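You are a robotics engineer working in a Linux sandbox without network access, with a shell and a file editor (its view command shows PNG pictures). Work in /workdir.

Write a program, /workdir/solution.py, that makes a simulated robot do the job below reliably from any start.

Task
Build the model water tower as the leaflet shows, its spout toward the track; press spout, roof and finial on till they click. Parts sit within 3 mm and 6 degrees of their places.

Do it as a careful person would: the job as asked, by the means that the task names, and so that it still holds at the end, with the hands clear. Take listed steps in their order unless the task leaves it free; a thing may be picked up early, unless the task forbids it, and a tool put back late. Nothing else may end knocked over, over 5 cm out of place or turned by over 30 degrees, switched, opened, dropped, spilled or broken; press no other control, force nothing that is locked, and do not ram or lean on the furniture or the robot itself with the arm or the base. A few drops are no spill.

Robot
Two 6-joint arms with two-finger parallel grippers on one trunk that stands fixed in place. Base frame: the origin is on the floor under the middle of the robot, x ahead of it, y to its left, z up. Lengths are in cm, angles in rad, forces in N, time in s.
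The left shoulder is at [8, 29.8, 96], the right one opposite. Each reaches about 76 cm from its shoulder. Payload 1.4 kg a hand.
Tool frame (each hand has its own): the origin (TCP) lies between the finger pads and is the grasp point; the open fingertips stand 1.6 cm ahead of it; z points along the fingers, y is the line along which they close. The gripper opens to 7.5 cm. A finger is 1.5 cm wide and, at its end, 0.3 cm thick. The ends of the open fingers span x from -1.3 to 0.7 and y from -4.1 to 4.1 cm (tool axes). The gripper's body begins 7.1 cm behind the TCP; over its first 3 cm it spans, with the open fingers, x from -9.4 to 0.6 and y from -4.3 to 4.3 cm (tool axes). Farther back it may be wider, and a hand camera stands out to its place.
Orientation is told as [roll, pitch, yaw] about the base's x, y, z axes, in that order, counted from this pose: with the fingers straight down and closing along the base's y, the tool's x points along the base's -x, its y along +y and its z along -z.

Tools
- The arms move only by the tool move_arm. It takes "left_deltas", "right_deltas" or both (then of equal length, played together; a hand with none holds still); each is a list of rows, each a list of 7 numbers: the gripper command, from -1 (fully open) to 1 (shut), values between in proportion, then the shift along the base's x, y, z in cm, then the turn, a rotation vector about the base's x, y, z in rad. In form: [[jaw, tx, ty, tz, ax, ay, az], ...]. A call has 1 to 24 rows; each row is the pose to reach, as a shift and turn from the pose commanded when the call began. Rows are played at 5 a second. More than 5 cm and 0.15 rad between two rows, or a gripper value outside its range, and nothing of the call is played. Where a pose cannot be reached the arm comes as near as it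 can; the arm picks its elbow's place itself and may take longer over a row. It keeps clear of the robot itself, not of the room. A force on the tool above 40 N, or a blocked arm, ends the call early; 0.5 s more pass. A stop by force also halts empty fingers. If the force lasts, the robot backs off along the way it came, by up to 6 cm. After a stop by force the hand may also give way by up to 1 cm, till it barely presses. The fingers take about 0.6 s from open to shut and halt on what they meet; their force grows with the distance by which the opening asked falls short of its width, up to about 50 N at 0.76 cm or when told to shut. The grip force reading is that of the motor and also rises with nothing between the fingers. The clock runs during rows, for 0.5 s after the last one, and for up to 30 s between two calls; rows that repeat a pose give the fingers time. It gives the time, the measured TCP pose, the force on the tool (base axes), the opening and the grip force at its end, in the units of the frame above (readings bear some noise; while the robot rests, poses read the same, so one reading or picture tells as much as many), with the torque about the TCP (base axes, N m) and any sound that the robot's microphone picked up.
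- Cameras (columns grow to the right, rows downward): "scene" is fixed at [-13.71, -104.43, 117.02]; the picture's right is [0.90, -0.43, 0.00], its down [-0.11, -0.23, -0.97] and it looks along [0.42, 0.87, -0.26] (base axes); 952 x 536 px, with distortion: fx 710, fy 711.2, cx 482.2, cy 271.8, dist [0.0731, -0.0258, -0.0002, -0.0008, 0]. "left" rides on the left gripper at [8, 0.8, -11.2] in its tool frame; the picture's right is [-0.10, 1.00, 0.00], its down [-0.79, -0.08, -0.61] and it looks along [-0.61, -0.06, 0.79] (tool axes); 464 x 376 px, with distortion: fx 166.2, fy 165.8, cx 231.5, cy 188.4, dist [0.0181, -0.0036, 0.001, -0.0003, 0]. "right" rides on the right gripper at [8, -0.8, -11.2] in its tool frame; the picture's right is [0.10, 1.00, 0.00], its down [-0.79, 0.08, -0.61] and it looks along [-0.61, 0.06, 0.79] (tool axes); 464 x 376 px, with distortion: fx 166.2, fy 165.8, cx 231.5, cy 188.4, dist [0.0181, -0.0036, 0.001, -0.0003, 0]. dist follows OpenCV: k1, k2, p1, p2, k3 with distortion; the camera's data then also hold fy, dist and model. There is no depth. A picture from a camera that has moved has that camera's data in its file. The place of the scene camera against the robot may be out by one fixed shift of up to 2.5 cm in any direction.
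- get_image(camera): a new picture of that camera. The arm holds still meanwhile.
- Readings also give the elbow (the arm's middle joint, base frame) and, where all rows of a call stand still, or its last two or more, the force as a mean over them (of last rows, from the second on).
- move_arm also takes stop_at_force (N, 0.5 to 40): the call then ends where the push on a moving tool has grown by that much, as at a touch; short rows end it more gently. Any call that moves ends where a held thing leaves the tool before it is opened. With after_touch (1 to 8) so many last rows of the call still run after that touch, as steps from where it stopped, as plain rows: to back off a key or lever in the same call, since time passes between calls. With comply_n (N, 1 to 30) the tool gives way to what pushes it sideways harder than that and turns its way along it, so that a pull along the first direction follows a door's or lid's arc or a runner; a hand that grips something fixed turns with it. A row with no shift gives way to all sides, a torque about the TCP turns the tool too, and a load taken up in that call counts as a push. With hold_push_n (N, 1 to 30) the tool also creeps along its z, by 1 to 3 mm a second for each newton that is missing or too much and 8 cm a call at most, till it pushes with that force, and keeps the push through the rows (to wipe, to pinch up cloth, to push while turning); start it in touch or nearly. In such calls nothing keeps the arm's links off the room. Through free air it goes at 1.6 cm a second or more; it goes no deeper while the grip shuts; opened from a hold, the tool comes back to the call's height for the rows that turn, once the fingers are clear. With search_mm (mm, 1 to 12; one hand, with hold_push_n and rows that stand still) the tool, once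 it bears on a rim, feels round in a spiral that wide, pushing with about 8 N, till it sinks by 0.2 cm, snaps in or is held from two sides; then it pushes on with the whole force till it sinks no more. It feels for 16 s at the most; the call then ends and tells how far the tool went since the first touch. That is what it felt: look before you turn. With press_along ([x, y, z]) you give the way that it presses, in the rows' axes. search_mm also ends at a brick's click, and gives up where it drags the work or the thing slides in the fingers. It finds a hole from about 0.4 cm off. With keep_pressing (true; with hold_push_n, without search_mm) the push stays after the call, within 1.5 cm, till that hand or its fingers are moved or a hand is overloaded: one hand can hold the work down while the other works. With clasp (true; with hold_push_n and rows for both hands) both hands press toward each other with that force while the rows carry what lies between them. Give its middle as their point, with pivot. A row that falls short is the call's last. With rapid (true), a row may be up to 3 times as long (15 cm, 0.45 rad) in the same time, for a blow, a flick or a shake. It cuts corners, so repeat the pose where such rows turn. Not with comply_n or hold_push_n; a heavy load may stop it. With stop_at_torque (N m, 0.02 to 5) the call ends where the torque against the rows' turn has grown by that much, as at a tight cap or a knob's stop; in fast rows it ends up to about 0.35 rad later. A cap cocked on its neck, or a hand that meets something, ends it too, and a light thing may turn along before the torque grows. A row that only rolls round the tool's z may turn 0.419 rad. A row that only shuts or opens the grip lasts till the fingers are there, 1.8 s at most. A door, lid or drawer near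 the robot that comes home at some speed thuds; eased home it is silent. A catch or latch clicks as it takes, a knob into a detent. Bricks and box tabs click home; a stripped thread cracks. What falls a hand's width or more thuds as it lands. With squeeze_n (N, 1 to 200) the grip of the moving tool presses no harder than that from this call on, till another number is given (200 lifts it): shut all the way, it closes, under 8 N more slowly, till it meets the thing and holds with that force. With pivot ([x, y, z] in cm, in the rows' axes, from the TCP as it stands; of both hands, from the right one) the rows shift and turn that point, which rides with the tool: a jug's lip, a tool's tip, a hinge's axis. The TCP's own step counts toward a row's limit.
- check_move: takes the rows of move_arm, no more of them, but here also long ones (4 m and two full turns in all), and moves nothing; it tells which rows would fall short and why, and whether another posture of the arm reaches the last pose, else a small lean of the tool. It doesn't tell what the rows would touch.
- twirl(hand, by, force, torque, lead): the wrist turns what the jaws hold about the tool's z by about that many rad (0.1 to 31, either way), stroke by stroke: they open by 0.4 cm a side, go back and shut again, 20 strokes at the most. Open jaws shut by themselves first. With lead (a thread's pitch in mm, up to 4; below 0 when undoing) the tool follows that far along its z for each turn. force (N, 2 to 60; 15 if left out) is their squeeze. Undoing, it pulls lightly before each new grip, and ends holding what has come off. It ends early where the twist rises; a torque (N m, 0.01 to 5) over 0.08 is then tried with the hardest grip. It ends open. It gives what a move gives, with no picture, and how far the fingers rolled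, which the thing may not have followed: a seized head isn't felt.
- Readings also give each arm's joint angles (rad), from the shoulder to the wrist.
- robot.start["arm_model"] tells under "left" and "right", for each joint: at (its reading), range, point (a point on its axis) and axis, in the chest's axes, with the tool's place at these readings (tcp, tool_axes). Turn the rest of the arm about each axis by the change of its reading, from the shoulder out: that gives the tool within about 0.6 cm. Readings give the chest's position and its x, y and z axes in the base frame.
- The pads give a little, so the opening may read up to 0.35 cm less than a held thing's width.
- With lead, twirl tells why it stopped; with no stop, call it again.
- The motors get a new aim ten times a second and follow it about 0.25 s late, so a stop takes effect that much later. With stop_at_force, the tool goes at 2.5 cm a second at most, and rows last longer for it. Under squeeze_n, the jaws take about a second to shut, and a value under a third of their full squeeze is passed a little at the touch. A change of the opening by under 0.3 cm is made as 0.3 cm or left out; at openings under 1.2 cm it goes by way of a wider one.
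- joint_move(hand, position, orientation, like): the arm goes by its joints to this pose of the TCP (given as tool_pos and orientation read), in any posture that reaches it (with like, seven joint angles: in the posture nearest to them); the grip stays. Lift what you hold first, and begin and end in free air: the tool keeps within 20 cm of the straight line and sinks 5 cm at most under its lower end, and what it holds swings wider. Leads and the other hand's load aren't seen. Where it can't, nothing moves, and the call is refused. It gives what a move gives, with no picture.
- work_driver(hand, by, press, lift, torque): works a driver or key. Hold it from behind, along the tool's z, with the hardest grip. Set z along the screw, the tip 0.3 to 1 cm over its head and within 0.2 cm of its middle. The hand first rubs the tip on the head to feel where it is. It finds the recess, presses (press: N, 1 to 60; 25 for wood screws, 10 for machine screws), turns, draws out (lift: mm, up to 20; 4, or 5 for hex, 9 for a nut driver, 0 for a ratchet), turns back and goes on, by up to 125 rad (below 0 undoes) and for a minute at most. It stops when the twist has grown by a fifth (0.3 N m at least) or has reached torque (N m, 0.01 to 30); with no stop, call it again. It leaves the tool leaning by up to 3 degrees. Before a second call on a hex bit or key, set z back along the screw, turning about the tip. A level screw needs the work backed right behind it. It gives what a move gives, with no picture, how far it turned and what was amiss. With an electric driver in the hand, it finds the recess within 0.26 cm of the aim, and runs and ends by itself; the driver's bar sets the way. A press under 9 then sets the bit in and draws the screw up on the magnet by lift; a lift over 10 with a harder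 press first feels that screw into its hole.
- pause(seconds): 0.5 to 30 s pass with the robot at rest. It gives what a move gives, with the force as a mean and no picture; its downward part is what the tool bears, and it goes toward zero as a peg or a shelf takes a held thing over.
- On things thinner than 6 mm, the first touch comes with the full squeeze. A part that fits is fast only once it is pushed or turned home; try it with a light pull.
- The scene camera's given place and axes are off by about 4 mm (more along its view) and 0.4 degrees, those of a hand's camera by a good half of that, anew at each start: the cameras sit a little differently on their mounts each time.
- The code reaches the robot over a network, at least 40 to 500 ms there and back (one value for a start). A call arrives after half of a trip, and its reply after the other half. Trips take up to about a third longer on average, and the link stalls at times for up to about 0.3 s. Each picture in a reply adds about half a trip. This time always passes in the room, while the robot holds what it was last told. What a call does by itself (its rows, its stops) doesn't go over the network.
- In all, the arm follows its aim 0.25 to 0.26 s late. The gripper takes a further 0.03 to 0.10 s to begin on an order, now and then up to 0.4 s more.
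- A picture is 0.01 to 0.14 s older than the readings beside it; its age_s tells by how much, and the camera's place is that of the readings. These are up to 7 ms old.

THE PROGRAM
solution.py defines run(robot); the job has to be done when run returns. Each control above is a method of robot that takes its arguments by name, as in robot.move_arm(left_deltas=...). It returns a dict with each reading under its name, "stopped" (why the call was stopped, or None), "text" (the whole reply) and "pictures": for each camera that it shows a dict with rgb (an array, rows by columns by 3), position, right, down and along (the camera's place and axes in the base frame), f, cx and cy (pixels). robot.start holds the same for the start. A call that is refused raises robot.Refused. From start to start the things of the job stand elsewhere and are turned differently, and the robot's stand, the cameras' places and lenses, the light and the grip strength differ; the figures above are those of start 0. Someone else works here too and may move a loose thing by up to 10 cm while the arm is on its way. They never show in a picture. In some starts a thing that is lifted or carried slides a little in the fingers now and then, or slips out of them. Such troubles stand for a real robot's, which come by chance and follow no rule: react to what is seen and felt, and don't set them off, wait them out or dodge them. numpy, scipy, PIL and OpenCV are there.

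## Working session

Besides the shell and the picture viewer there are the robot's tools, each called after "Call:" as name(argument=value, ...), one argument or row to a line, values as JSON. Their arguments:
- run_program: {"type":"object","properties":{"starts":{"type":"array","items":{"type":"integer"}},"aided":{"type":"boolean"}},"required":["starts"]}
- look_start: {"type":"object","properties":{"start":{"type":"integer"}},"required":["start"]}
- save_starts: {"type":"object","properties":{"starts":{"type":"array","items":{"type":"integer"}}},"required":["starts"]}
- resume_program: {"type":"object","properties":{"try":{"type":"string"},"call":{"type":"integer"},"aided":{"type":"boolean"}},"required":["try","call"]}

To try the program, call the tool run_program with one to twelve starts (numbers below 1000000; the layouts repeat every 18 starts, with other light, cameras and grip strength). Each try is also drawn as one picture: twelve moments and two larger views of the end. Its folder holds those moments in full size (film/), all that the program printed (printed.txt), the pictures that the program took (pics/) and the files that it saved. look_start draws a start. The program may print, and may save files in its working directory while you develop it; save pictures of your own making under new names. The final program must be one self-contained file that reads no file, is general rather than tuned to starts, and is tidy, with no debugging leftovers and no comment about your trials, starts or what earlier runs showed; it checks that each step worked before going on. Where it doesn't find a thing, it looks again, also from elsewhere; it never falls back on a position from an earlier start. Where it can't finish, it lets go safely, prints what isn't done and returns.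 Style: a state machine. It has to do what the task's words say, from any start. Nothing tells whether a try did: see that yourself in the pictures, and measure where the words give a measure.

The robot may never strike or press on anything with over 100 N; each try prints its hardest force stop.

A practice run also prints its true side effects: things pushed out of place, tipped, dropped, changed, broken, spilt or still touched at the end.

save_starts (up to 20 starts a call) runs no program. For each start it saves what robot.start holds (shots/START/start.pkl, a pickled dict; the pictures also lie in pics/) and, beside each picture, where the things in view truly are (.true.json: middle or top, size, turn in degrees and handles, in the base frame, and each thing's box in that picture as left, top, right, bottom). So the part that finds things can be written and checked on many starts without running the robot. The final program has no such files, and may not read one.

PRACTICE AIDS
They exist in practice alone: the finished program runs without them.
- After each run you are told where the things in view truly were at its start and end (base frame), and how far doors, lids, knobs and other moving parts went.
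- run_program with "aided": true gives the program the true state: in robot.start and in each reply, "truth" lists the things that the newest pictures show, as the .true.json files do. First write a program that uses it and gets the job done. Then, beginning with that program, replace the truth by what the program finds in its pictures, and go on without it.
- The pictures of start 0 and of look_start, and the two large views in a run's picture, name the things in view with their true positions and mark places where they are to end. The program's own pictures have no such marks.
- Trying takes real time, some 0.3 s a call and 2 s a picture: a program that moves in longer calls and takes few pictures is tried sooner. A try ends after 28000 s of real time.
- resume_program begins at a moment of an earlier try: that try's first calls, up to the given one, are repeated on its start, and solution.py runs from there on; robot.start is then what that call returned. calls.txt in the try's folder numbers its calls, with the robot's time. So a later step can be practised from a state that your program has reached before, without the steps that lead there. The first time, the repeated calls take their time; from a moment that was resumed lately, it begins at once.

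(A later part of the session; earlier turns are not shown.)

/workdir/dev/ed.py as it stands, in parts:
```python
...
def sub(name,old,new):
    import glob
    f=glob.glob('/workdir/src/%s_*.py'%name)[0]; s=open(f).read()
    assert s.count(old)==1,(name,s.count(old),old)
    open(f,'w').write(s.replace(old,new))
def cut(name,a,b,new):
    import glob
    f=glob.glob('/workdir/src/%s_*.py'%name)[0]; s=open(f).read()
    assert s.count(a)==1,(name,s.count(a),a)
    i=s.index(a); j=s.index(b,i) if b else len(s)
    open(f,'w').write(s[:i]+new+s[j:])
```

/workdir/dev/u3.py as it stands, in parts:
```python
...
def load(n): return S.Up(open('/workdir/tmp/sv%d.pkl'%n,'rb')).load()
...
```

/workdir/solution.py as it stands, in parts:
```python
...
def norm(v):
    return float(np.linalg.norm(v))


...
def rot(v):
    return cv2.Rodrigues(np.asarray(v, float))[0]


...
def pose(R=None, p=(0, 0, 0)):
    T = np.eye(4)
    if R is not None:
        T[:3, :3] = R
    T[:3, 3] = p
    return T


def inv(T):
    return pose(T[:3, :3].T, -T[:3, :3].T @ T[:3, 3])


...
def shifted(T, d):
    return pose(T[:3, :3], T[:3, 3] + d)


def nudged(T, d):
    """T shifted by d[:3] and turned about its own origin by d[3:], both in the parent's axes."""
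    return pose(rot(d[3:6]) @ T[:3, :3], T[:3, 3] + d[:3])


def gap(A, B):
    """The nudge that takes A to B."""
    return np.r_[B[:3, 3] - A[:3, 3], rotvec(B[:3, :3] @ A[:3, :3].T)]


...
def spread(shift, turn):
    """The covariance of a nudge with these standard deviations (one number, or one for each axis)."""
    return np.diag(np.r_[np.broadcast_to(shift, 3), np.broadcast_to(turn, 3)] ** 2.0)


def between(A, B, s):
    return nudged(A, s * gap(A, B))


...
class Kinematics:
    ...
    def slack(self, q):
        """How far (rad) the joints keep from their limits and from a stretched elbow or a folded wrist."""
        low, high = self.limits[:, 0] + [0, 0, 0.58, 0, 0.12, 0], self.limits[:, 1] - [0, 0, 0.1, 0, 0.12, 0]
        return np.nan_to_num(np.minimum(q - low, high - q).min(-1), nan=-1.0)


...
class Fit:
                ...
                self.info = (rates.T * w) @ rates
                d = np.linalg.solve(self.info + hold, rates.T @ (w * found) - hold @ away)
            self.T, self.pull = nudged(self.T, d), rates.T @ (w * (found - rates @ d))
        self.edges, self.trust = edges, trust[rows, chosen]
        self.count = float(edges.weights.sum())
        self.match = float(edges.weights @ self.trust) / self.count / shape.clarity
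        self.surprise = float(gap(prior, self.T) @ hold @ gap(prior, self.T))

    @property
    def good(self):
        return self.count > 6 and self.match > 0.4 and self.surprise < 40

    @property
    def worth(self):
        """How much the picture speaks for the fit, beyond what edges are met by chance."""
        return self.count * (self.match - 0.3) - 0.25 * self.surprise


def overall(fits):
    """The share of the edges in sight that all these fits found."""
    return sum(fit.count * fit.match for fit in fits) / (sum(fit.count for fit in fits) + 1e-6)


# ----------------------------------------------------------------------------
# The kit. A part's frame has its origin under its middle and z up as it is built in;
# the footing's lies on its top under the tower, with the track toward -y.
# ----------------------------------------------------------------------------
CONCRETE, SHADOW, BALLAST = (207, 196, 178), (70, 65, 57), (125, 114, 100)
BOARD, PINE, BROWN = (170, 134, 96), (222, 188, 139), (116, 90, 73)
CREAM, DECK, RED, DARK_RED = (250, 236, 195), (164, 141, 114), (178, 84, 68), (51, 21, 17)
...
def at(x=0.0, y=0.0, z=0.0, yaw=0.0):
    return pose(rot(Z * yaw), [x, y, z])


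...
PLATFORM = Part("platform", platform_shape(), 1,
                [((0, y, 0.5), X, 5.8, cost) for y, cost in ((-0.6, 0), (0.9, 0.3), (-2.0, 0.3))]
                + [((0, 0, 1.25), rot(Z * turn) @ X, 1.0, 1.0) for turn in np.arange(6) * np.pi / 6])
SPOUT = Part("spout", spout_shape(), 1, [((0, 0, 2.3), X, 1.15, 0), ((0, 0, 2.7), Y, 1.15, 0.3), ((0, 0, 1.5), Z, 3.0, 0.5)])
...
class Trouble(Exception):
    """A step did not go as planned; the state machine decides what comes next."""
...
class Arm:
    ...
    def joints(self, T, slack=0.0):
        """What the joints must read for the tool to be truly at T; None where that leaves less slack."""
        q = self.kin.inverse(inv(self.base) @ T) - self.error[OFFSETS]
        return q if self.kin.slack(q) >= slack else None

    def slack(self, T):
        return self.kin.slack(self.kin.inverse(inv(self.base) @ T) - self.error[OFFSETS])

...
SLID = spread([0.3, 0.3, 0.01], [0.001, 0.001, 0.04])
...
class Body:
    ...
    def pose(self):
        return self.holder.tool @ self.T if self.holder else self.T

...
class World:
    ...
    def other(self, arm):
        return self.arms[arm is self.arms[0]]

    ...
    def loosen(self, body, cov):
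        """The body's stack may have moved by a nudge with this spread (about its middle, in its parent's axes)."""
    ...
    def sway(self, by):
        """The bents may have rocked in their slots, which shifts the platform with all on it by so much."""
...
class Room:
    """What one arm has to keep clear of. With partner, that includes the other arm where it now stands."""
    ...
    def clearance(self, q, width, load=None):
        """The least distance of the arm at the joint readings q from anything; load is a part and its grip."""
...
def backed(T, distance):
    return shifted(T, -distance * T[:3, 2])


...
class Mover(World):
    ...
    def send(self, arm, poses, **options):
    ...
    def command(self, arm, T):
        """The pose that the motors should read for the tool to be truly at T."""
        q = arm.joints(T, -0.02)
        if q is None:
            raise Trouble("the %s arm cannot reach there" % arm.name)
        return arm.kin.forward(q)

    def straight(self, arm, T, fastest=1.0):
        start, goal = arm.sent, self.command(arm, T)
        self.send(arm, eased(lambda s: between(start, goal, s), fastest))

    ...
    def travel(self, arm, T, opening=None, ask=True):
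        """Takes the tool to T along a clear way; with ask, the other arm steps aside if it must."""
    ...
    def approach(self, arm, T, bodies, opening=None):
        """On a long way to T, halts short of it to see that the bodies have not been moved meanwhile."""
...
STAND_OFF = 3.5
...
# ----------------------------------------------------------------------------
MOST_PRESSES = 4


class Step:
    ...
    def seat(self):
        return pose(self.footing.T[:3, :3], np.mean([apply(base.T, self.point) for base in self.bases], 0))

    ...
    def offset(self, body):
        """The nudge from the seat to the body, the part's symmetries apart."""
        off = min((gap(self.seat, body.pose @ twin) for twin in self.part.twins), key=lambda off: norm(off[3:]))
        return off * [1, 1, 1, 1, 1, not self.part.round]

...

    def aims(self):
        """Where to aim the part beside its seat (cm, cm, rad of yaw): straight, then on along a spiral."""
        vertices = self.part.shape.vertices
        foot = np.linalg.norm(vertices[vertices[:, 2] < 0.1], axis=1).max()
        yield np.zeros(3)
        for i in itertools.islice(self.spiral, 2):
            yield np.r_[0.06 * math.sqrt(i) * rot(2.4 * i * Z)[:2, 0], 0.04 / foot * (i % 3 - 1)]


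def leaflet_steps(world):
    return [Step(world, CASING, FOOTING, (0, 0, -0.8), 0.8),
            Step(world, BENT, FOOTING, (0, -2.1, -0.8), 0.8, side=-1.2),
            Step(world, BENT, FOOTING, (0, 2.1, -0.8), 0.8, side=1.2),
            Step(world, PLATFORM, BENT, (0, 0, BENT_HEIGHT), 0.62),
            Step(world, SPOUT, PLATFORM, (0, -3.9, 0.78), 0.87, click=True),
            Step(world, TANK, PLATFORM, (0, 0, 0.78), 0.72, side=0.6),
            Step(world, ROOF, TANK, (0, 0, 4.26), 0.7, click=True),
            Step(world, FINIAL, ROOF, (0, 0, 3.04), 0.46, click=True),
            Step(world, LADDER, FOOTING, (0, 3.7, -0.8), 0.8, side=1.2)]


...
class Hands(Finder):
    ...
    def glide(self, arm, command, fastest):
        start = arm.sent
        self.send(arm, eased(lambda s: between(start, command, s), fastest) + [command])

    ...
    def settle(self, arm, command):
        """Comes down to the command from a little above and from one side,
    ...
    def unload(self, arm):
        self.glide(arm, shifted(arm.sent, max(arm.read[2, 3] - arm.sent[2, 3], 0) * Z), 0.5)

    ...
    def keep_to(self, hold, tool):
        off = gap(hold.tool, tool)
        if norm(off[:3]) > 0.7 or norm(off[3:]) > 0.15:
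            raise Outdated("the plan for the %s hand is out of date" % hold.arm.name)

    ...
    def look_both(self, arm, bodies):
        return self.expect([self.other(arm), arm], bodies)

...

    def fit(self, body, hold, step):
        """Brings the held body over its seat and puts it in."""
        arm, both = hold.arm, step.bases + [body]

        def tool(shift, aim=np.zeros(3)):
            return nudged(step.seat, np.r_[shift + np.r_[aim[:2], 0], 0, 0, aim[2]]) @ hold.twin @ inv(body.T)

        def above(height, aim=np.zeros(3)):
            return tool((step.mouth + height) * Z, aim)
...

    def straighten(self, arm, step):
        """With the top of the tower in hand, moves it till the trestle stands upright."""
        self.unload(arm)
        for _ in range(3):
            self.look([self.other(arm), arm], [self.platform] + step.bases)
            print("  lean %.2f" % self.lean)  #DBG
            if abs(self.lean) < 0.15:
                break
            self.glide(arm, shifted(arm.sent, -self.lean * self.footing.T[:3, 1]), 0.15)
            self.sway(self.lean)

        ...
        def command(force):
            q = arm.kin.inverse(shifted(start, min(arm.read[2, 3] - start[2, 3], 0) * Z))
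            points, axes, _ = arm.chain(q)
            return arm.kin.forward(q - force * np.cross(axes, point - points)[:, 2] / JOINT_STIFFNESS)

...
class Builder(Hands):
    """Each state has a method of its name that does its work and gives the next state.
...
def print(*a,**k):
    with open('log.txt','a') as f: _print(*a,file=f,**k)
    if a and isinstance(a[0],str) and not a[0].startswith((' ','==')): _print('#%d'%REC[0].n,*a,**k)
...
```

```bash
cd /workdir; cut -c1-260 runs/008_start4/printed.txt | grep -v "^left_\|^chest\|^right_j\|^right_e" | tail -90; ls runs/008_start4
```

```text
   #44 look r frost casing[ok m0.53 n44 s1]
  -> [-0.016 -0.042 -0.782 -0.001 -0.005  0.033] F [ 31.882 -11.156  74.029] -2.9212501980274643
   #47 look l frost casing[ok m0.61 n64 s2]
   #48 look r frost casing[ok m0.60 n55 s3]
   #50 look l frost casing[ok m0.58 n52 s1]
   #51 look r frost casing[ok m0.55 n55 s3]
TRY 0.1 0 [ 0.136  0.067  0.369  0.004  0.006 -0.01 ] F [ 31.869 -11.159  74.034] -2.9222323678127995
   d 0.35 sunk 0.34 [ 0.4 -0.1  3.1] [-0.028  0.084  0.057]
   d 0.6 sunk 0.39 [2.  1.6 4.8] [0.002 0.074 0.257]
   d 0.85 sunk 0.47 [-1.5 -1.  11.2] [-0.008  0.044  0.427]
   d 1.3 sunk 0.55 [-0.9 -0.6 21.8] [-0.028  0.044  0.797]
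   #56 look l frost casing[ok m0.52 n58 s4]
   #57 look r frost casing[ok m0.54 n58 s2]
  -> [ 0.112 -0.027 -0.141  0.006 -0.013  0.023] F [ 31.865 -11.16   74.031] -2.9225813429264274
   #60 look l frost casing[ok m0.53 n64 s1]
   #61 look r frost casing[ok m0.63 n57 s7]
   #63 look l frost casing[ok m0.59 n52 s2]
   #64 look r frost casing[ok m0.61 n55 s4]
TRY 0.2 0 [ 0.099  0.026  0.364  0.006  0.006 -0.015] F [ 31.858 -11.16   74.03 ] -2.923097969458212
   d 0.35 sunk 0.32 [0.3 0.1 2.2] [ 0.014 -0.016  0.098]
   d 0.6 sunk 0.37 [0.8 0.  8.1] [-0.006 -0.016  0.298]
   d 0.85 sunk 0.41 [ 0.2 -0.2 12.9] [-0.026 -0.026  0.508]
   d 1.3 sunk 0.54 [-1.  -0.9 25.3] [-0.046 -0.006  0.828]
   #69 look l frost casing[ok m0.49 n45 s2]
   #70 look r frost casing[ok m0.61 n56 s3]
  -> [ 0.074  0.01  -0.088  0.008  0.001 -0.028] F [ 31.856 -11.161  74.029] -2.923337439691182
   #73 look l frost casing[ok m0.59 n64 s4]
   #74 look r frost casing[ok m0.55 n57 s6]
   #76 look l frost casing[ok m0.55 n52 s2]
   #77 look r frost casing[ok m0.60 n56 s5]
TRY 0 0.15 [-0.022  0.204  0.247  0.003  0.005 -0.011] F [ 31.853 -11.161  74.029] -2.923677975146614
   d 0.35 sunk 0.23 [-0.2 -1.4  4.5] [ 0.018 -0.064  0.114]
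   d 0.6 sunk 0.27 [-0.7 -1.2  8.6] [ 0.008 -0.054  0.324]
   d 0.85 sunk 0.32 [-0.4  0.1 14.3] [-0.032 -0.044  0.524]
   #81 look l frost casing[ok m0.61 n53 s2]
   #82 look r frost casing[ok m0.65 n56 s2]
  -> [ 0.029  0.22  -0.075  0.001 -0.007 -0.03 ] F [ 31.851 -11.162  74.028] -2.9238303374304837
   #85 look l frost casing[ok m0.62 n54 s4]
   #86 look r frost casing[ok m0.58 n54 s5]
   #88 look l frost casing[ok m0.54 n54 s2]
   #89 look r frost casing[ok m0.60 n55 s3]
TRY 0 -0.25 [-0.023 -0.294  0.506 -0.002  0.004 -0.005] F [ 31.85  -11.162  74.029] -2.9240661134710275
   d 0.35 sunk 0.31 [ 0.  -0.9  1. ] [0.    0.01  0.127]
   d 0.6 sunk 0.49 [ 0.8 -0.3  5.2] [-0.01  -0.02   0.197]
   d 0.85 sunk 0.55 [ 0.3  0.2 11.3] [-0.05  -0.     0.387]
   d 1.3 sunk 0.64 [-0.5 -1.6 21.5] [-0.08  -0.03   0.747]
   #94 look l frost casing[ok m0.53 n53 s1]
   #95 look r frost casing[ok m0.65 n56 s8]
  -> [-0.066 -0.372 -0.161 -0.003 -0.006 -0.014] F [ 31.849 -11.162  74.029] -2.9241703687139293
   #98 look l frost casing[ok m0.63 n64 s2]
   #99 look r frost casing[ok m0.69 n57 s3]
   #101 look l frost casing[ok m0.58 n52 s1]
   #102 look r frost casing[ok m0.70 n54 s1]
TRY 0.2 0.2 [-0.033  0.323  0.439  0.013  0.042 -0.021] F [ 31.845 -11.161  74.029] -2.9243633717050117
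time_s: 133.1
right_tool_pos: [31.64, -11.37, 80.19]
right_orientation: [-0.002, -0.133, 0.148]
right_force: [2.1, 1.4, 11.5]
right_mean force: [-0.19, -0.08, 9.75]
right_wrist_torque: [-0.11, 0.11, -0.04]
right_grip_width: 1.9
right_grasp_force: 51.9
right joints allow a turn about the tool's z of: [1.571, -2.618]
the right tool went since the first touch: [0.01, -0.02, 0.0]
sunk 0.45
   #104 look l frost casing[ok m0.56 n51 s5]
   #105 look r frost casing[ok m0.64 n56 s8]
  -> [ 0.099  0.336  0.089  0.009  0.023 -0.018] F [ 31.844 -11.16   74.027] -2.924430515843322
   #108 look l frost casing[ok m0.53 n54 s2]
   #109 look r frost casing[ok m0.63 n55 s6]
   #111 look l frost casing[ok m0.54 n52 s2]
   #112 look r frost casing[ok m0.62 n55 s1]
TRY -0.3 0 [-0.256  0.097  0.322  0.003  0.001 -0.   ] F [ 31.846 -11.159  74.03 ] -2.924393038365163
time_s: 158.2
right_tool_pos: [32.08, -11.07, 80.18]
right_orientation: [0.014, -0.108, 0.184]
right_force: [0.4, 1.0, 11.9]
right_mean force: [-0.03, -0.38, 9.83]
right_wrist_torque: [-0.09, -0.11, -0.02]
right_grip_width: 1.9
right_grasp_force: 51.6
right joints allow a turn about the tool's z of: [1.571, -2.618]
the right tool went since the first touch: [-0.02, 0.0, -0.01]
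sunk 0.34
   #114 look l frost casing[ok m0.57 n53 s1]
   #115 look r frost casing[ok m0.54 n54 s1]
  -> [-0.349  0.015 -0.033 -0.011 -0.     0.029] F [ 31.845 -11.159  74.032] -2.9244861026930336
   #123 look l frost casing[ok m0.64 n31 s12]
   #127 look l frost casing[ok m0.74 n68 s4]
   #130 look l frost casing[ok m0.83 n58 s3]
calls.txt
film
film.png
o
pics
printed.txt
solution.py
under_frost.png
views.pkl
```

```bash
cd /workdir; cat src/d_parts.py
```

```text
from c_view import *
from functools import lru_cache

# ----------------------------------------------------------------------------
# The kit. A part's frame has its origin under its middle and z up as it is built in;
# the footing's lies on its top under the tower, with the track toward -y.
# ----------------------------------------------------------------------------
CONCRETE, SHADOW, BALLAST = (207, 196, 178), (70, 65, 57), (125, 114, 100)
BOARD, PINE, BROWN = (170, 134, 96), (222, 188, 139), (116, 90, 73)
CREAM, DECK, RED, DARK_RED = (250, 236, 195), (164, 141, 114), (178, 84, 68), (51, 21, 17)
SLATE, WHITE, BLACK, STEEL = (119, 119, 122), (250, 243, 228), (80, 76, 74), (195, 188, 178)
BENT_HEIGHT = 6.93


def at(x=0.0, y=0.0, z=0.0, yaw=0.0):
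    return pose(rot(Z * yaw), [x, y, z])


def footing_shape():
    s = Shape(0.3).box(15.0, (-9.8, 6.2), (-1.97, 0), CONCRETE)
    s.pocket(0, -7.62, 0, 14.9, 4.24, BALLAST, 0).line(np.array([-7.4, -5.5, 0]), np.array([7.4, -5.5, 0]))
    for y, wide, long in ((-2.1, 5.26, 0.86), (2.1, 5.26, 0.86), (0, 2.06, 2.06), (3.7, 2.06, 0.86)):
        s.pocket(0, y, 0, wide, long, SHADOW)
    return s.done()


def trestle_rack_shape():
    s = Shape(0.6).box(19.0, 22.0, (0, 0.6), BOARD)
    return s.box((-8.5, -0.5), 18.0, (0.6, 1.6), PINE).box((3, 8), (3, 7), (0.6, 1.6), PINE).done()


def tank_rack_shape():
    s = Shape(0.6).box(19.0, 22.0, (0, 0.6), BOARD)
    for y in (-8.5, -3.0):
        s.box((-7.8, -3.2), (y - 0.3, y + 0.3), (0.6, 1.6), PINE)
    return s.lathe([(0.25, 0.6), (0.25, 1.5)], STEEL, at(1.9, -3.9), 0).done()


def leaflet_shape():
    sheet = [[x, y, z] for x in (-21, 21) for y, z in ((0, 0.15), (0.25, 0), (17.0, 26.5), (17.25, 26.35))]
    return Shape(1.0).solid(np.array(sheet), WHITE).done()


def casing_shape():
    return Shape(0.25).box(2.0, 2.0, (0, 6.9), CREAM).done()


def bent_shape():
    s = Shape(0.25).box(5.2, 0.8, (0, 1.25), BROWN).box(5.2, 0.8, (6.33, 6.93), BROWN)
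    s.box(0.54, 0.8, (1.25, 6.33), BROWN)
    for side in (-1, 1):
        s.box((2.1 * side - 0.27, 2.1 * side + 0.27), 0.8, (1.25, 6.33), BROWN)
        s.lathe([(0.19, 6.93), (0.19, 7.55)], BROWN, at(2.0 * side))
        s.rod([2.1 * side, 0, 1.25], [-2.1 * side, 0, 6.4], 0.1, BROWN, 0)
    return s.done()


def platform_shape():
    s = Shape(0.25).box(5.8, (-4.6, 3.1), (0, 0.78), DECK).lathe([(0.5, 0.78), (0.5, 1.5)], DECK)
    s.box(0.44, (-4.12, -3.68), (0.78, 1.65), BLACK)
    for x, y in ((-2, -2.1), (-2, 2.1), (2, -2.1), (2, 2.1)):
        s.bore(x, y, 0.78, 0.25, SHADOW)
    return s.done()


def spout_shape():
    s = Shape(0.2).box(1.15, 1.15, (0, 3.0), BLACK)
    s.rod([0, -0.5, 1.31], [0, -3.09, 2.95], 0.21, STEEL)
    return s.rod([0, -3.09, 2.95], [0, -3.5, 2.5], 0.21, STEEL).done()


def tank_shape():
    return Shape(0.25).lathe([(2.8, 0), (2.8, 4.96)], RED).bore(0, 0, 4.96, 2.49, DARK_RED).done()


def roof_shape():
    s = Shape(0.25).lathe([(2.4, 0), (2.4, 0.7)], SLATE).lathe([(2.95, 0.7), (2.95, 1.48), (0.35, 3.04)], SLATE)
    return s.lathe([(0.3, 3.04), (0.3, 3.5)], SLATE).done()


def finial_shape():
    s = Shape(0.15).lathe([(0.65, 0), (0.65, 1.22)], WHITE)
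    return s.lathe([(0.23, 1.22), (0.44, 1.8), (0.05, 2.36)], WHITE, rims=False).done()


def ladder_shape():
    s = Shape(0.3, 0.8).box(2.0, 0.8, (0, 1.0), WHITE)
    for side in (-1, 1):
        s.box((0.72 * side - 0.125, 0.72 * side + 0.125), 0.3, (1.0, 12.8), WHITE)
    return s.done()


def resting_poses(shape, twins):
    """The poses in which a shape can lie on level ground with its middle over the origin,
    each with the tilt that it takes to tip it over; the steadiest first."""
    hull, middle = ConvexHull(shape.vertices), shape.skin(shape.radius / 10).mean(0)
    found = []
    for plane in hull.equations:
        down = plane[:3]
        if all(max(twin[:3, :3] @ down @ -T[2, :3] for twin in twins) < 0.985 for T, _ in found):
            R = turn_onto(down, -Z)
            points = (shape.vertices - middle) @ R.T
            height = -points[:, 2].min()
            foot = ConvexHull(points[points[:, 2] < 0.02 - height, :2])
            margin = math.atan2(-foot.equations[:, 2].max(), height)
            if margin > 0.04:
                found.append((pose(R, height * Z - R @ middle), margin))
    return sorted(found, key=lambda rest: -rest[1])


class Part:
    """A kind of thing: its shape, the turns about z that leave it the same, and where it can be pinched.

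    A pinch is a point, the axis along which the fingers close, the width there and a cost.
    """

    def __init__(self, name, shape, folds=1, pinches=(), faces_robot=False):
        self.name, self.shape, self.pinches, self.faces_robot = name, shape, pinches, faces_robot
        self.round = folds > 4
        self.twins = [at(yaw=2 * np.pi * i / folds) for i in range(folds)]
        self.skin = shape.skin(min(0.6, shape.radius / 4) if pinches else 5)
        self.fine_skin = shape.skin(0.2) if pinches else None
        self.rests = resting_poses(shape, self.twins) if pinches else [(at(z=-shape.low[2]), 1.0)]
        self.speckles = shape.speckle(120 if pinches else 500)

    def alike(self, A, B, within=0.2):
        """Whether it lies about the same way at both poses."""
        near = norm(apply(A - B, self.shape.centre)) < 0.2 * self.shape.radius + within
        return near and min(norm(gap(A, B @ twin)[3:]) for twin in self.twins) < 0.3


ROUND = 24
FOOTING = Part("footing", footing_shape())
TRESTLE_RACK = Part("trestle rack", trestle_rack_shape(), faces_robot=True)
TANK_RACK = Part("tank rack", tank_rack_shape(), faces_robot=True)
LEAFLET = Part("leaflet", leaflet_shape(), faces_robot=True)
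CASING = Part("frost casing", casing_shape(), 4,
              [((0, 0, z), axis, 2.0, cost) for z, cost in ((5.7, 0), (3.9, 0.5), (1.5, 1.5)) for axis in (X, Y)])
BENT = Part("bent", bent_shape(), 2, [((0, 0, 6.6), X, 5.2, 0), ((0, 0, 6.45), Y, 0.8, 0.3), ((0, 0, 4.0), X, 4.74, 0.6)])
PLATFORM = Part("platform", platform_shape(), 1,
                [((0, y, 0.5), X, 5.8, cost) for y, cost in ((-0.6, 0), (0.9, 0.3), (-2.0, 0.3))]
                + [((0, 0, 1.25), rot(Z * turn) @ X, 1.0, 1.0) for turn in np.arange(6) * np.pi / 6])
SPOUT = Part("spout", spout_shape(), 1, [((0, 0, 2.3), X, 1.15, 0), ((0, 0, 2.7), Y, 1.15, 0.3), ((0, 0, 1.5), Z, 3.0, 0.5)])
TANK = Part("tank", tank_shape(), ROUND, [((0, 0, 3.8), X, 5.6, 0), ((0, 0, 2.48), Z, 4.96, 2.0)])
ROOF = Part("roof", roof_shape(), ROUND, [((0, 0, 1.15), X, 5.9, 0)])
FINIAL = Part("finial", finial_shape(), ROUND,
              [((0, 0, 0.8), X, 1.3, 0), ((0, 0, 1.8), X, 0.88, 2.5), ((0, 0, 1.18), Z, 2.36, 2.5)])
LADDER = Part("ladder", ladder_shape(), 2, [((0, 0, z), X, 1.7, cost) for z, cost in ((12.2, 0), (9.0, 0.1), (5.0, 0.3))]
              + [((0.6, 0, z), Y, 0.3, 1.0) for z in (12.2, 9.5, 5.0)])
RACK_SLOTS = [(BENT, at(-4.5, 5, 0.8)), (BENT, at(-4.5, -5, 0.8)), (LADDER, at(5.5, 5, 0.8))]

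# ----------------------------------------------------------------------------
# The gripper, in the tool's frame
# ----------------------------------------------------------------------------
OPEN = 7.5
GRIPPER_GREY = (64, 64, 66)
FINGER_SECTIONS = [(1.51, -0.56, 0.0, 0.26), (-1.14, -2.78, 0.04, 0.735), (-2.85, -4.65, 0.15, 1.45),
                   (-4.6, -9.3, 0.3, 3.2), (-6.0, -9.3, 0.3, 3.2)]  # z, back x, inner y, outer y


def add_finger(shape, side, width):
    cuts = [np.array([[x, side * (width / 2 + y), z] for y in (inner, outer) for x in (0.62, back)])
            for z, back, inner, outer in FINGER_SECTIONS]
    for a, b in zip(cuts, cuts[1:]):
        shape.solid(np.vstack([a, b]), GRIPPER_GREY, 0)
    for a, b in zip(cuts[:2], cuts[1:3]):
        shape.line(a[1], b[1])
        shape.line(a[2], b[2])
    shape.line(cuts[0][0], cuts[0][1])
    shape.line(cuts[0][0], cuts[0][2])
    return shape


def add_palm(shape):
    shape.box((-9.4, 0.7), 8.8, (-8.2, -4.7), GRIPPER_GREY, 0)
    return shape.lathe([(2.8, -20), (2.8, -8.2)], GRIPPER_GREY, at(-4.4), 0)


def add_camera(shape):
    return shape.box((-2, 8), 1.6, (-12.2, -11.2), GRIPPER_GREY, 0).box((7.6, 9.9), 3.2, (-12.9, -10.6), GRIPPER_GREY, 0)


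@lru_cache(maxsize=200)
def hand_shape(width, camera=False):
    shape = add_palm(add_finger(add_finger(Shape(0.25), 1, width), -1, width))
    return (add_camera(shape) if camera else shape).done()


def hand_skin():
    """Points on the shut gripper, the side (-1, 0, 1) that each moves to as it opens, and a radius for each."""
    finger = add_finger(Shape(1), 1, 0).done()
    fine, coarse = finger.skin(0.45), finger.skin(1.5)
    one = np.vstack([fine[fine[:, 2] > -1.5], coarse[coarse[:, 2] <= -1.5]])
    palm = add_camera(add_palm(Shape(1))).done().skin(2.2)
    points = np.vstack([one, one * [1, -1, 1], palm])
    sides = np.repeat([1, -1, 0], [len(one), len(one), len(palm)])
    return points, sides, np.interp(-points[:, 2], [-1.5, 1.5, 5, 10], [0.05, 0.1, 0.4, 0.6])


HAND_POINTS, HAND_SIDES, HAND_RADII = hand_skin()
```

```bash
cd /workdir; cat src/g_grasp.py; sed -n 1,95p src/a_geom.py; cat dev/build.py
```

```text
from f_move import *
from scipy import ndimage

# ----------------------------------------------------------------------------
# Which hand takes a part how, and where it must be set down on the way to change the grip
# ----------------------------------------------------------------------------
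STAND_OFF = 3.5
LIFT = 2.5 * Z
HAND_CORNERS = hand_shape(3.0, True).vertices


@lru_cache(maxsize=None)
def grips_of(part):
    """All ways to hold a part: the tool's pose in the part's frame, the width there, and a cost."""
    found = []
    for point, axis, width, cost in part.pinches:
        mirrored = len(part.twins) > 1 and not point[0] and not axis[2]
        for closing in [axis] if mirrored else [axis, -axis]:
            for lean in np.radians([0] if part.round and axis[2] else np.arange(-180, 180, 6)):
                fingers = rot(closing * lean) @ (X if axis[2] else -Z)
                for depth, extra in ((0.6, 0.0), (1.2, 0.6), (1.45, 4.0 if part.round else 1.8)):
                    T = pose(tool_axes(closing, fingers), point - depth * fingers)
                    if hand_shape(width + 0.3).distance(T, part.fine_skin).min() > 0.04:
                        found.append((T, width, cost + extra))
    return found


def twisted_grips(part):
    """For a part that is hemmed in: grips that are askew about the fingers, and turn it as they shut."""
    return [(T @ at(yaw=twist), width, cost + 8 * abs(twist))
            for T, width, cost in grips_of(part) for twist in (-0.36, -0.24, -0.12, 0.12, 0.24, 0.36)]


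def press_grips(part):
    """The grips that are steep enough to bear down on a fitted part. The spout stands on the platform's overhang,
    which would tip: it is pinched home instead, with one finger on its top and the other under the deck's edge."""
    if part is not SPOUT:
        return [(T, width, cost + 6 * (1 + T[2, 2])) for T, width, cost in grips_of(part) if T[2, 2] < -0.65]
    found, top, edge = [], np.array([0, 0.57, 3.0]), np.array([0, -0.7, -0.93])
    for tilt, swing, sense in itertools.product((0.32, 0.45, 0.58, 0.71), np.radians(np.arange(-84, 85, 6)), (1, -1)):
        axis, ahead = rot(-tilt * X) @ Z, rot(-tilt * X) @ Y
        R = tool_axes(sense * axis, rot(swing * axis) @ ahead)
        span = (top - edge) @ R
        across = 0.05 - max(span[0], 0)
        on_finger = [across, -span[1] / 2, min(0.8, 1.6 + 1.2 * across)]
        found.append((pose(R, edge + 0.1 * Z - R @ on_finger), abs(span[1]), 12 * (tilt - 0.32) ** 2 + 0.5 * swing ** 2))
    return found


class Ground:
    """The height of the table, with the things of a scene on it, between two corners."""

    def __init__(self, scene, low, high):
        self.low, grid = np.array(low), np.mgrid[low[0]:high[0]:0.5, low[1]:high[1]:0.5].transpose(1, 2, 0)
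        self.points = np.dstack([grid, np.full(grid.shape[:2], TABLE_Z)])
        eye = self.points.mean((0, 1)) + 5000 * Z
        rays = unit(self.points.reshape(-1, 3) - eye)
        for shape, T in scene:
            top = eye[2] + rays[:, 2] * shape.cast(T, eye, rays)[0]
            self.points[..., 2] = np.maximum(self.points[..., 2], top.reshape(grid.shape[:2]))

    def lift(self, part, poses):
        """How far the part must be raised from each pose to lie on the ground."""
        points = part.skin[::len(part.skin) // 60 + 1] @ poses[:, :3, :3].transpose(0, 2, 1) + poses[:, None, :3, 3]
        under = lookup(self.points[..., 2].T, (points[..., :2] - self.low) / 0.5, cv2.INTER_NEAREST)
        return np.percentile(under - points[..., 2], 97, axis=1)


class Spot:
    """A pose T at which a part is taken or left; entry is the shift by which it comes and goes.

    cost[arm, grip, twin] starts as a hopeful guess and is made exact, where needed, by verify.
    reserve is how far (rad) a hold must keep from the joints' limits; it asks for more room around the hand, too.
    """

    def __init__(self, plan, T, reserve, entry=LIFT, toll=0.0):
        self.plan, self.T, self.entry, self.toll = plan, T, entry, toll
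        self.tools = tools = T @ plan.twins[None] @ plan.grips[:, None]
        backed, raised = tools.copy(), tools.copy()
        backed[..., :3, 3] -= STAND_OFF * tools[..., :3, 2]
        raised[..., :3, 3] += entry
        lean = np.arccos(np.clip(-tools[..., 2, 2], -1, 1))
        above = lean < 1.7
        above[above] = (tools[above][:, 2, :3] @ HAND_CORNERS.T).min(-1) + tools[above][:, 2, 3] > TABLE_Z + 0.1
        self.cost, self.reserves = np.full((2,) + lean.shape, np.inf), np.full(len(lean), reserve)
        if plan.body.holder:
            self.reserves[0] = 0
        for cost, arm in zip(self.cost, plan.arms):
            slack = arm.slack(np.stack([tools[above], backed[above], raised[above]])).min(0)
            strain = 0.6 * lean[above] ** 2 + np.interp(slack, [0, 0.13, 0.3], [2.8, 0.85, 0])
            cost[above] = np.where(slack > self.reserves[above.nonzero()[0]], strain, np.inf)
            for hold in plan.body.failed:
                if hold.arm is arm and norm(hold.tool[:3, 3] - T[:3, 3]) < 15:
                    cost += 4 * np.exp(-((tools - hold.tool) ** 2 * [8, 8, 8, 0.1]).sum((-1, -2)))
        self.openings = {}

    def verify(self, index):
        """Checks the hand against the part and what stands around, and picks how far it opens there."""
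        plan, T = self.plan, self.tools[index[1:]]
        arm, room, width = plan.arms[index[0]], plan.rooms[index[0]], plan.widths[index[1]]
        cost, least, self.openings[index] = np.inf, 0.04 + self.reserves[index[1]] / 2, None
        for margin in (0.85, 0.5, 0.3):
            opening = min(width + 2 * margin, OPEN)
            clear = plan.play(index[1], opening) + 0.1
            for P, w in ((T, opening), (backed(T, STAND_OFF / 2), opening), (backed(T, STAND_OFF), opening),
                         (shifted(T, self.entry), width if self.entry.any() else opening)):
                if clear > least:
                    clear = min(clear, room.clearance(arm.joints(P, -1), w))
            extra = 2.5 * max(0.7 - clear, 0) + (0.85 - margin) ** 2 + 2 * (clear < 0.2)
            if clear > least and extra < cost:
                cost, self.openings[index] = extra, opening
            if clear < -1 or clear > margin - 0.2:
                break
        self.cost[index] += cost


class Hold:
    """One hand's grip on a part at a spot. The part lies there at spot.T @ twin, the tool at that @ grip."""

    def __init__(self, spot, index):
        plan = spot.plan
        self.spot, self.arm, self.twin = spot, plan.arms[index[0]], plan.twins[index[2]]
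        self.grip, self.width = plan.grips[index[1]], plan.widths[index[1]]
        self.tool, self.opening = spot.tools[index[1:]], spot.openings[index]


class Plan:
    """The search for the holds (take, leave, take, leave, ...) that bring a body from where it lies or is held
    to another pose. It shuns holds like those that failed, and places like those where the body has lain."""

    def __init__(self, world, body, grips, lift=LIFT):
        self.world, self.body, self.arms, self.plays = world, body, world.arms, {}
        self.rooms = [Room(world, arm, [body], partner=False) for arm in world.arms]
        present = [(inv(body.T), body.holder.width, 0.0)] if body.holder else []
        self.grips, self.widths, self.costs = (np.array(column) for column in zip(*present + grips))
        self.twins = np.array(body.part.twins)
        self.source = Spot(self, body.pose, 0.025, lift)
        if body.holder:
            index = (world.arms.index(body.holder), 0, 0)
            self.source.cost[:] = np.inf
            self.source.cost[index], self.source.openings[index] = 0.0, None

    def play(self, grip, opening):
        """How far the opened fingers keep from the body itself on their way to that grip."""
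        if (grip, opening) not in self.plays:
            hand, skin = hand_shape(round(opening, 2)), self.body.part.fine_skin
            self.plays[grip, opening] = min(hand.distance(backed(self.grips[grip], back), skin).min() for back in (0, 1, 2))
        return self.plays[grip, opening]

    def to_seat(self, seat, entry):
        target = Spot(self, seat, 0.05, entry)
        holds, cost = self.route([], 1, target)
        if cost > 6:
            stations = self.stations()
            for legs in (2, 3, 4):
                if cost > 5 * legs - 4:
                    holds, cost = min((holds, cost), self.route(stations, legs, target), key=lambda way: way[1])
        self.cost = cost  #DBG
        return holds

    def to_station(self):
        """The holds that bring the body to any free place; at worst it is left there turned as it is."""
        start, turn = self.source.cost.min(-1), pose(self.source.T[:3, :3])
        spots = sorted(self.stations(), key=lambda spot: spot.toll + (start + spot.cost.min(-1)).min())[:40]
        points = apply(turn, self.body.shape.vertices)
        under = np.append(points.mean(0)[:2], points[:, 2].min())
        spots += [Spot(self, shifted(turn, place - under + up * Z), 0.05) for up in (0, 1) for place in self.places()]
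        return next(filter(None, (self.route([], 1, spot)[0] for spot in spots)), None)

    def in_place(self):
        return self.route([], 1, self.source)[0]

    def places(self):
        """Level places on the table or a rack with the most room around them, far apart.
        The table is known to reach as far as what stands on it."""
        stands = self.world.known(self.world.parts)
        feet = np.vstack([apply(body.T, body.shape.vertices) for body in stands])
        feet = feet[feet[:, 2] < TABLE_Z + 1, :2]
        points = Ground(self.world.scene([self.body]), feet.min(0), feet.max(0)).points
        grid, height = points[..., :2], points[..., 2]
        offsets = np.hypot(*np.mgrid[-24:25, -24:25]) / 2
        under = offsets < self.body.shape.radius + 0.6
        level = ndimage.maximum_filter(height, footprint=under) - ndimage.minimum_filter(height, footprint=under) < 0.25
        crowd = ndimage.grey_dilation(height, structure=-0.3 * offsets) - height
        cost = np.where(level & (height < TABLE_Z + 2.3), crowd + 0.06 * np.abs(grid[..., 0] - 38), np.inf)
        edges = ConvexHull(feet).equations
        outside = (grid @ edges[:, :2].T + edges[:, 2]).max(-1) > -0.5 * self.body.shape.radius
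        cost[outside | (grid[..., 0] < 25) | (grid[..., 0] > 56)] = np.inf
        cost += 0.025 * np.abs(grid[..., 1]) + 1.0 * (height > TABLE_Z + 1.2)
        found = []
        while len(found) < 4 and cost.min() < np.inf:
            best = np.unravel_index(cost.argmin(), cost.shape)
            found.append(np.append(grid[best], height[best]))
            cost[np.linalg.norm(grid - grid[best], axis=-1) < 11] = np.inf
        return found

    def stations(self):
        part, spots = self.body.part, []
        for place in self.places():
            for rest, margin in part.rests:
                upright = abs(rest[2, 2]) > 0.99
                toll = 3 + 0.25 / margin + (part.round and not upright) * part.shape.radius
                for yaw in np.arange(0, 2 * np.pi / (len(part.twins) if upright else 1) - 0.01, np.pi / 6):
                    T = at(*place, yaw) @ rest
                    visits = sum(part.alike(T, before, 4) for before in self.body.visited)
                    spots.append(Spot(self, T, 0.09, toll=toll + 4 * visits))
        return spots

    def route(self, stations, legs, target):
        """The cheapest holds for so many carries, and their cost."""
        spots = [self.source] + stations + [target]
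        best = np.array([spot.cost.min(-1).ravel() for spot in spots])
        tolls, grip_cost = np.array([spot.toll for spot in stations]), np.tile(self.costs, 2)
        regrip_cost = grip_cost.copy()
        if self.body.holder:
            regrip_cost[::len(self.grips)] = np.inf
        for _ in range(2500 if stations or legs == 1 else 0):
            held, trail = best[0] + grip_cost, []
            for _ in range(legs - 1):
                arriving = held + best[1:-1]
                leaving = (arriving.min(1) + tolls)[:, None] + best[1:-1] + regrip_cost
                held = leaving.min(0)
                trail.append((arriving.argmin(1), leaving.argmin(0)))
            node = int((held + best[-1]).argmin())
            total = held[node] + best[-1, node]
            if total == np.inf:
                break
            steps = [(len(spots) - 1, node)]
            for came_by, came_from in trail[::-1]:
                station = came_from[node]
                steps += [(station + 1, node), (station + 1, came_by[station])]
                node = came_by[station]
            holds = []
            for i, node in [(0, node)] + steps[::-1]:
                index = divmod(int(node), len(self.grips))
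                index += (int(spots[i].cost[index].argmin()),)
                if index not in spots[i].openings:
                    spots[i].verify(index)
                    best[i, node] = spots[i].cost[index[:2]].min()
                    break
                holds.append(Hold(spots[i], index))
            else:
                return holds, total
        return None, np.inf
import math

import cv2
import numpy as np

# ----------------------------------------------------------------------------
# Rigid motions (4 x 4 matrices, cm and rad)
# ----------------------------------------------------------------------------
X, Y, Z = np.eye(3)
HAND_DOWN = np.diag([-1.0, 1.0, -1.0])


def unit(v):
    v = np.asarray(v, float)
    return v / np.maximum(np.linalg.norm(v, axis=-1, keepdims=True), 1e-12)


def norm(v):
    return float(np.linalg.norm(v))


def wrap(a):
    return (a + np.pi) % (2 * np.pi) - np.pi


def rot(v):
    return cv2.Rodrigues(np.asarray(v, float))[0]


def rotvec(R):
    w = 0.5 * np.array([R[2, 1] - R[1, 2], R[0, 2] - R[2, 0], R[1, 0] - R[0, 1]])
    s, c = norm(w), 0.5 * (R[0, 0] + R[1, 1] + R[2, 2] - 1)
    if s > 1e-4:
        return w * (math.atan2(s, c) / s)
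    return w if c > 0 else cv2.Rodrigues(np.array(R))[0].ravel()


def pose(R=None, p=(0, 0, 0)):
    T = np.eye(4)
    if R is not None:
        T[:3, :3] = R
    T[:3, 3] = p
    return T


def inv(T):
    return pose(T[:3, :3].T, -T[:3, :3].T @ T[:3, 3])


def apply(T, pts):
    return np.asarray(pts, float) @ T[:3, :3].T + T[:3, 3]


def shifted(T, d):
    return pose(T[:3, :3], T[:3, 3] + d)


def nudged(T, d):
    """T shifted by d[:3] and turned about its own origin by d[3:], both in the parent's axes."""
    return pose(rot(d[3:6]) @ T[:3, :3], T[:3, 3] + d[:3])


def gap(A, B):
    """The nudge that takes A to B."""
    return np.r_[B[:3, 3] - A[:3, 3], rotvec(B[:3, :3] @ A[:3, :3].T)]


def carry(r):
    """The matrix that turns a nudge about some point into the same nudge about that point plus r."""
    A = np.eye(6)
    A[:3, 3:] = [[0, r[2], -r[1]], [-r[2], 0, r[0]], [r[1], -r[0], 0]]
    return A


def turned(R):
    """The matrix that carries a nudge from the axes R into their parent's."""
    return np.kron(np.eye(2), R)


def spread(shift, turn):
    """The covariance of a nudge with these standard deviations (one number, or one for each axis)."""
    return np.diag(np.r_[np.broadcast_to(shift, 3), np.broadcast_to(turn, 3)] ** 2.0)


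def between(A, B, s):
    return nudged(A, s * gap(A, B))


def yaw_of(T):
    return math.atan2(T[1, 0], T[0, 0])


def angle(a, b):
    return math.acos(float(np.clip(unit(a) @ unit(b), -1, 1)))

"""python dev/build.py [final | RUN@CALL] [stop=N] : writes solution.py"""
import sys,glob,re
args=sys.argv[1:]; final='final' in args
imports,body=set(),[]
for f in sorted(glob.glob('/workdir/src/[a-z]_*.py')):
    out=[]
    for line in open(f).read().split('\n'):
        if re.match(r'from [a-z]_\w+ import \*',line): continue
        if re.match(r'(import|from) \w',line): imports.add(line); continue
        if line.endswith('#DBG') and final: continue
        out.append(line)
    body.append('\n'.join(out).strip('\n'))
std=sorted((i for i in imports if not re.search('cv2|numpy|scipy',i)),key=lambda i:(i.startswith('from'),i)); third=sorted(imports-set(std),key=lambda i:(i.startswith('from'),i))
text=open('/workdir/src/head.txt').read()+'\n'.join(std)+'\n\n'+'\n'.join(third)+'\n\n'+'\n\n\n'.join(body)+'\n'
if not final:
    res=next((a for a in args if '@' in a),None); stop=next((int(a[5:]) for a in args if a.startswith('stop=')),0)
    if res: r,c=res.split('@'); res=glob.glob('/workdir/runs/%s*'%r)[0]+'/ck%04d.pkl'%int(c)
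    text+='\nRESUME=%r\nSTOP=%r\n'%(res,stop)+open('/workdir/dev/dbg.py').read()
open(next((a[4:] for a in args if a.startswith('out=')),'/workdir/solution.py'),'w').write(text)
```

```bash
cd /workdir/dev; cat ed.py; python - <<'EOF'
from ed import *
cut('i','''    def aims(self):''','''def leaflet_steps''','''    @property
    def foot(self):
        """Half the length and half the width of the part's underside."""
        vertices = self.part.shape.vertices
        return vertices[vertices[:, 2] < 0.1, :2].max(0)

    def aims(self):
        """Poses beside the seat, in its frame, to aim the part at: straight, then on along a spiral."""
        yield at()
        for i in itertools.islice(self.spiral, 2):
            yield at(*0.06 * math.sqrt(i) * rot(2.4 * i * Z)[:, 0], 0.04 / norm(self.foot) * (i % 3 - 1))

    def cornered(self, signs, inside=(0.3, 0.25), height=0.0, share=1.0):
        """A pose in the seat's frame with the underside's corner at these signs lowest, by a share of the full tilt,
        and so far inside the walls of the slot."""
        corner, tilt = np.append(signs * self.foot, 0), share * signs * np.minimum(0.12, 0.15 / self.foot)
        R = rot(tilt[0] * Y) @ rot(-tilt[1] * X)
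        return pose(R, corner - R @ corner + np.append(-signs * inside, height))


''')
cut('i','''    def fit(self, body, hold, step):''','''    def straighten(''','''    def slide_in(self, arm, step, tool, signs):
        """Dips the lowest corner of the tilted part into its slot, slides it against one wall and then the other,
        and rights the part as it sinks; tells whether it went in."""
        sag = gap(self.command(arm, arm.tool), arm.sent)
        stages = [(0.3, 0.25, -0.25, 1), (0.3, 0.25, 0.3, 1), (0.3, -0.25, 0.42, 1), (-0.3, -0.15, 0.58, 1),
                  (-0.1, -0.05, 0.75, 0.4), (0, 0, step.mouth + 0.3, 0)]
        stages = EXP.get("stages", stages)  #DBG
        commands = [nudged(self.command(arm, tool(step.cornered(signs, (u, v), step.mouth - depth, share))), sag)
                    for u, v, depth, share in stages]
        for a, b in zip(commands, commands[1:]):
            self.send(arm, [between(a, b, s) for s in np.arange(1, 7) / 6] + [b])
            print("     slide", gap(step.seat, arm.load.pose)[:3] @ step.seat[:3, :3], arm.force)  #DBG
        return step.offset(arm.load)[2] < 0.25

    def corners(self, arm, step, tool):
        """The corners that the held part can dip into its slot first, those with the most room for the arm first."""
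        room, found = Room(self, arm, [arm.load], partner=False), []
        for signs in np.array(list(itertools.product((1, -1), [np.sign(step.side)] if step.side else (1, -1)))):
            T = tool(step.cornered(signs, height=0.3))
            clear = room.clearance(arm.joints(T), arm.width) if arm.slack(T) > 0.01 else 0
            if clear > 0.4 and step.base is self.footing and step.part is not PLATFORM:
                found.append((min(clear, 2) + min(10 * arm.slack(T), 1), signs))
        return [signs for _, signs in sorted(found, key=lambda corner: -corner[0])]

    def fit(self, body, hold, step):
        """Brings the held body over its seat and puts it in."""
        arm, both = hold.arm, step.bases + [body]

        def tool(aim=at(), shift=0 * Z):
            return shifted(step.seat @ aim, shift) @ hold.twin @ inv(body.T)

        def above(height, aim):
            return tool(aim, (step.mouth + height) * Z)

        def check():
            self.look_both(arm, both)
            self.keep_to(hold, tool())
            if arm.read[2, 3] - arm.sent[2, 3] > 0.5:
                raise Trouble("the %s meets something above its seat" % body.name)

        def hover_at(aim, hover, within):
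            """Corrects the command hover till the part stands just over the aim."""
            for _ in range(5):
                self.settle(arm, hover)
                check()
                hover = nudged(hover, 0.6 * gap(arm.tool, above(0.25, aim)))
                print("  hover", gap(step.seat @ aim @ hold.twin, body.pose))  #DBG
                if norm((step.seat @ aim - body.pose)[:2, 3]) < within:
                    break
            return hover

        self.sway(0.1)
        self.approach(arm, tool(shift=step.entry), both)
        self.travel(arm, tool(shift=step.entry))
        step.stops, corners = [], self.corners(arm, step, tool)
        for turn in range(3):
            signs = corners[turn % len(corners)] if corners else None
            signs = EXP.get("signs", signs)  #DBG
            last = step.cornered(signs) if corners else at()
            self.watch(arm, step, [above(0.3, last), backed(tool(), STAND_OFF)])
            if norm(gap(arm.tool, tool(shift=step.entry))[:3]) > 3:
                self.travel(arm, tool(shift=step.entry))
            check()
            self.straight(arm, above(0.9, last))
            check()
            self.settle(arm, nudged(arm.sent, gap(arm.tool, above(0.45, last))))
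            check()
            hover = nudged(arm.sent, gap(arm.tool, above(0.25, last)))
            for aim in [last] if corners else step.aims():
                hover = hover_at(aim, nudged(hover, gap(above(0.25, last), above(0.25, aim))), 0.12 if corners else 0.08)
                peck, last = self.peck_lightly if step.part is SPOUT else self.peck, aim
                if corners:
                    went_in = self.slide_in(arm, step, tool, signs)
                    self.loosen(self.footing, SLID / 4)
                else:
                    went_in = peck(arm, step, step.offset(body)[2] - step.mouth)
                    self.loosen(self.footing, SLID / 100)
                self.loosen(body, spread(0.02, 0.006))
                self.sway(0.15)
                if went_in or step.clicked or EXP:
                    return went_in
            step.watched = step.watched[-1:] + [(self.other(arm), self.other(arm).camera)]
            self.straight(arm, above(1.2, at()))
            self.loosen(body, spread(0.12, 0.02))
        raise Trouble("the %s does not go in" % body.name)

''')
sub('i','MOST_PRESSES = 4\n','MOST_PRESSES = 4\nEXP = {}  #DBG\n')
EOF
cat > exp1.py <<'EOF'

def experiment(w):
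    step,body,hold=w.step,w.body,w.hold; arm=hold.arm; rec=arm.robot; p0=step.point.copy(); EXP['on']=1
    keep=w.watch; first=[1]
    def watch(*a):
        if first: keep(*a); first.clear()
    w.watch=watch; w.keep_to=lambda *a:None
    for bx,by in BIASES:
        step.point=p0+[bx,by,0]; n0=rec.n
        try: ok=w.fit(body,hold,step)
        except Trouble as t: ok=str(t)
        step.point=p0
        w.look_both(arm,step.bases+[body])
        t=min(rec.all[body.name],key=lambda t:norm(t[0]-body.centre)); f=rec.all['footing'][0]
        print('TRIAL',bx,by,ok,'z %.1f tilt %.0f'%(t[0][2],t[2]),'footing',f[0],f[1],'est',step.offset(body).round(2),'calls',rec.n-n0)
        w.unload(arm); w.glide(arm,shifted(arm.sent,1.6*Z),0.3); w.loosen(w.footing,SLID/4); w.loosen(body,spread(0.05,0.02))
        w.look_both(arm,step.bases+[body])
    raise KeyboardInterrupt
BIASES=[(0,0),(0.15,0.15),(-0.15,0.15),(0.15,-0.15),(-0.15,-0.15),(0,0.22),(0,-0.22),(0.22,0),(-0.22,0),(0,0)]
Builder.on_fit=experiment
EOF
cat >> build.py <<'EOF'
for a in args:
    if a.startswith('exp='): open('/workdir/solution.py','a').write(open('/workdir/dev/%s.py'%a[4:]).read())
EOF
cd ..; python dev/build.py 029_start14@35 exp=exp1; python -c "import solution"; ls runs/029_start14/ck* | head -20
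```

```text
"""tiny editing helper"""
def sub(name,old,new):
    import glob
    f=glob.glob('/workdir/src/%s_*.py'%name)[0]; s=open(f).read()
    assert s.count(old)==1,(name,s.count(old),old)
    open(f,'w').write(s.replace(old,new))
def cut(name,a,b,new):
    import glob
    f=glob.glob('/workdir/src/%s_*.py'%name)[0]; s=open(f).read()
    assert s.count(a)==1,(name,s.count(a),a)
    i=s.index(a); j=s.index(b,i) if b else len(s)
    open(f,'w').write(s[:i]+new+s[j:])
runs/029_start14/ck0000.pkl
runs/029_start14/ck0020.pkl
runs/029_start14/ck0024.pkl
runs/029_start14/ck0035.pkl
runs/029_start14/ck0163.pkl
runs/029_start14/ck0172.pkl
runs/029_start14/ck0184.pkl
runs/029_start14/ck0192.pkl
runs/029_start14/ck0204.pkl
runs/029_start14/ck0230.pkl
runs/029_start14/ck0233.pkl
runs/029_start14/ck0235.pkl
runs/029_start14/ck0239.pkl
runs/029_start14/ck0251.pkl
runs/029_start14/ck0284.pkl
runs/029_start14/ck0287.pkl
runs/029_start14/ck0289.pkl
runs/029_start14/ck0294.pkl
runs/029_start14/ck0306.pkl
runs/029_start14/ck0412.pkl
```

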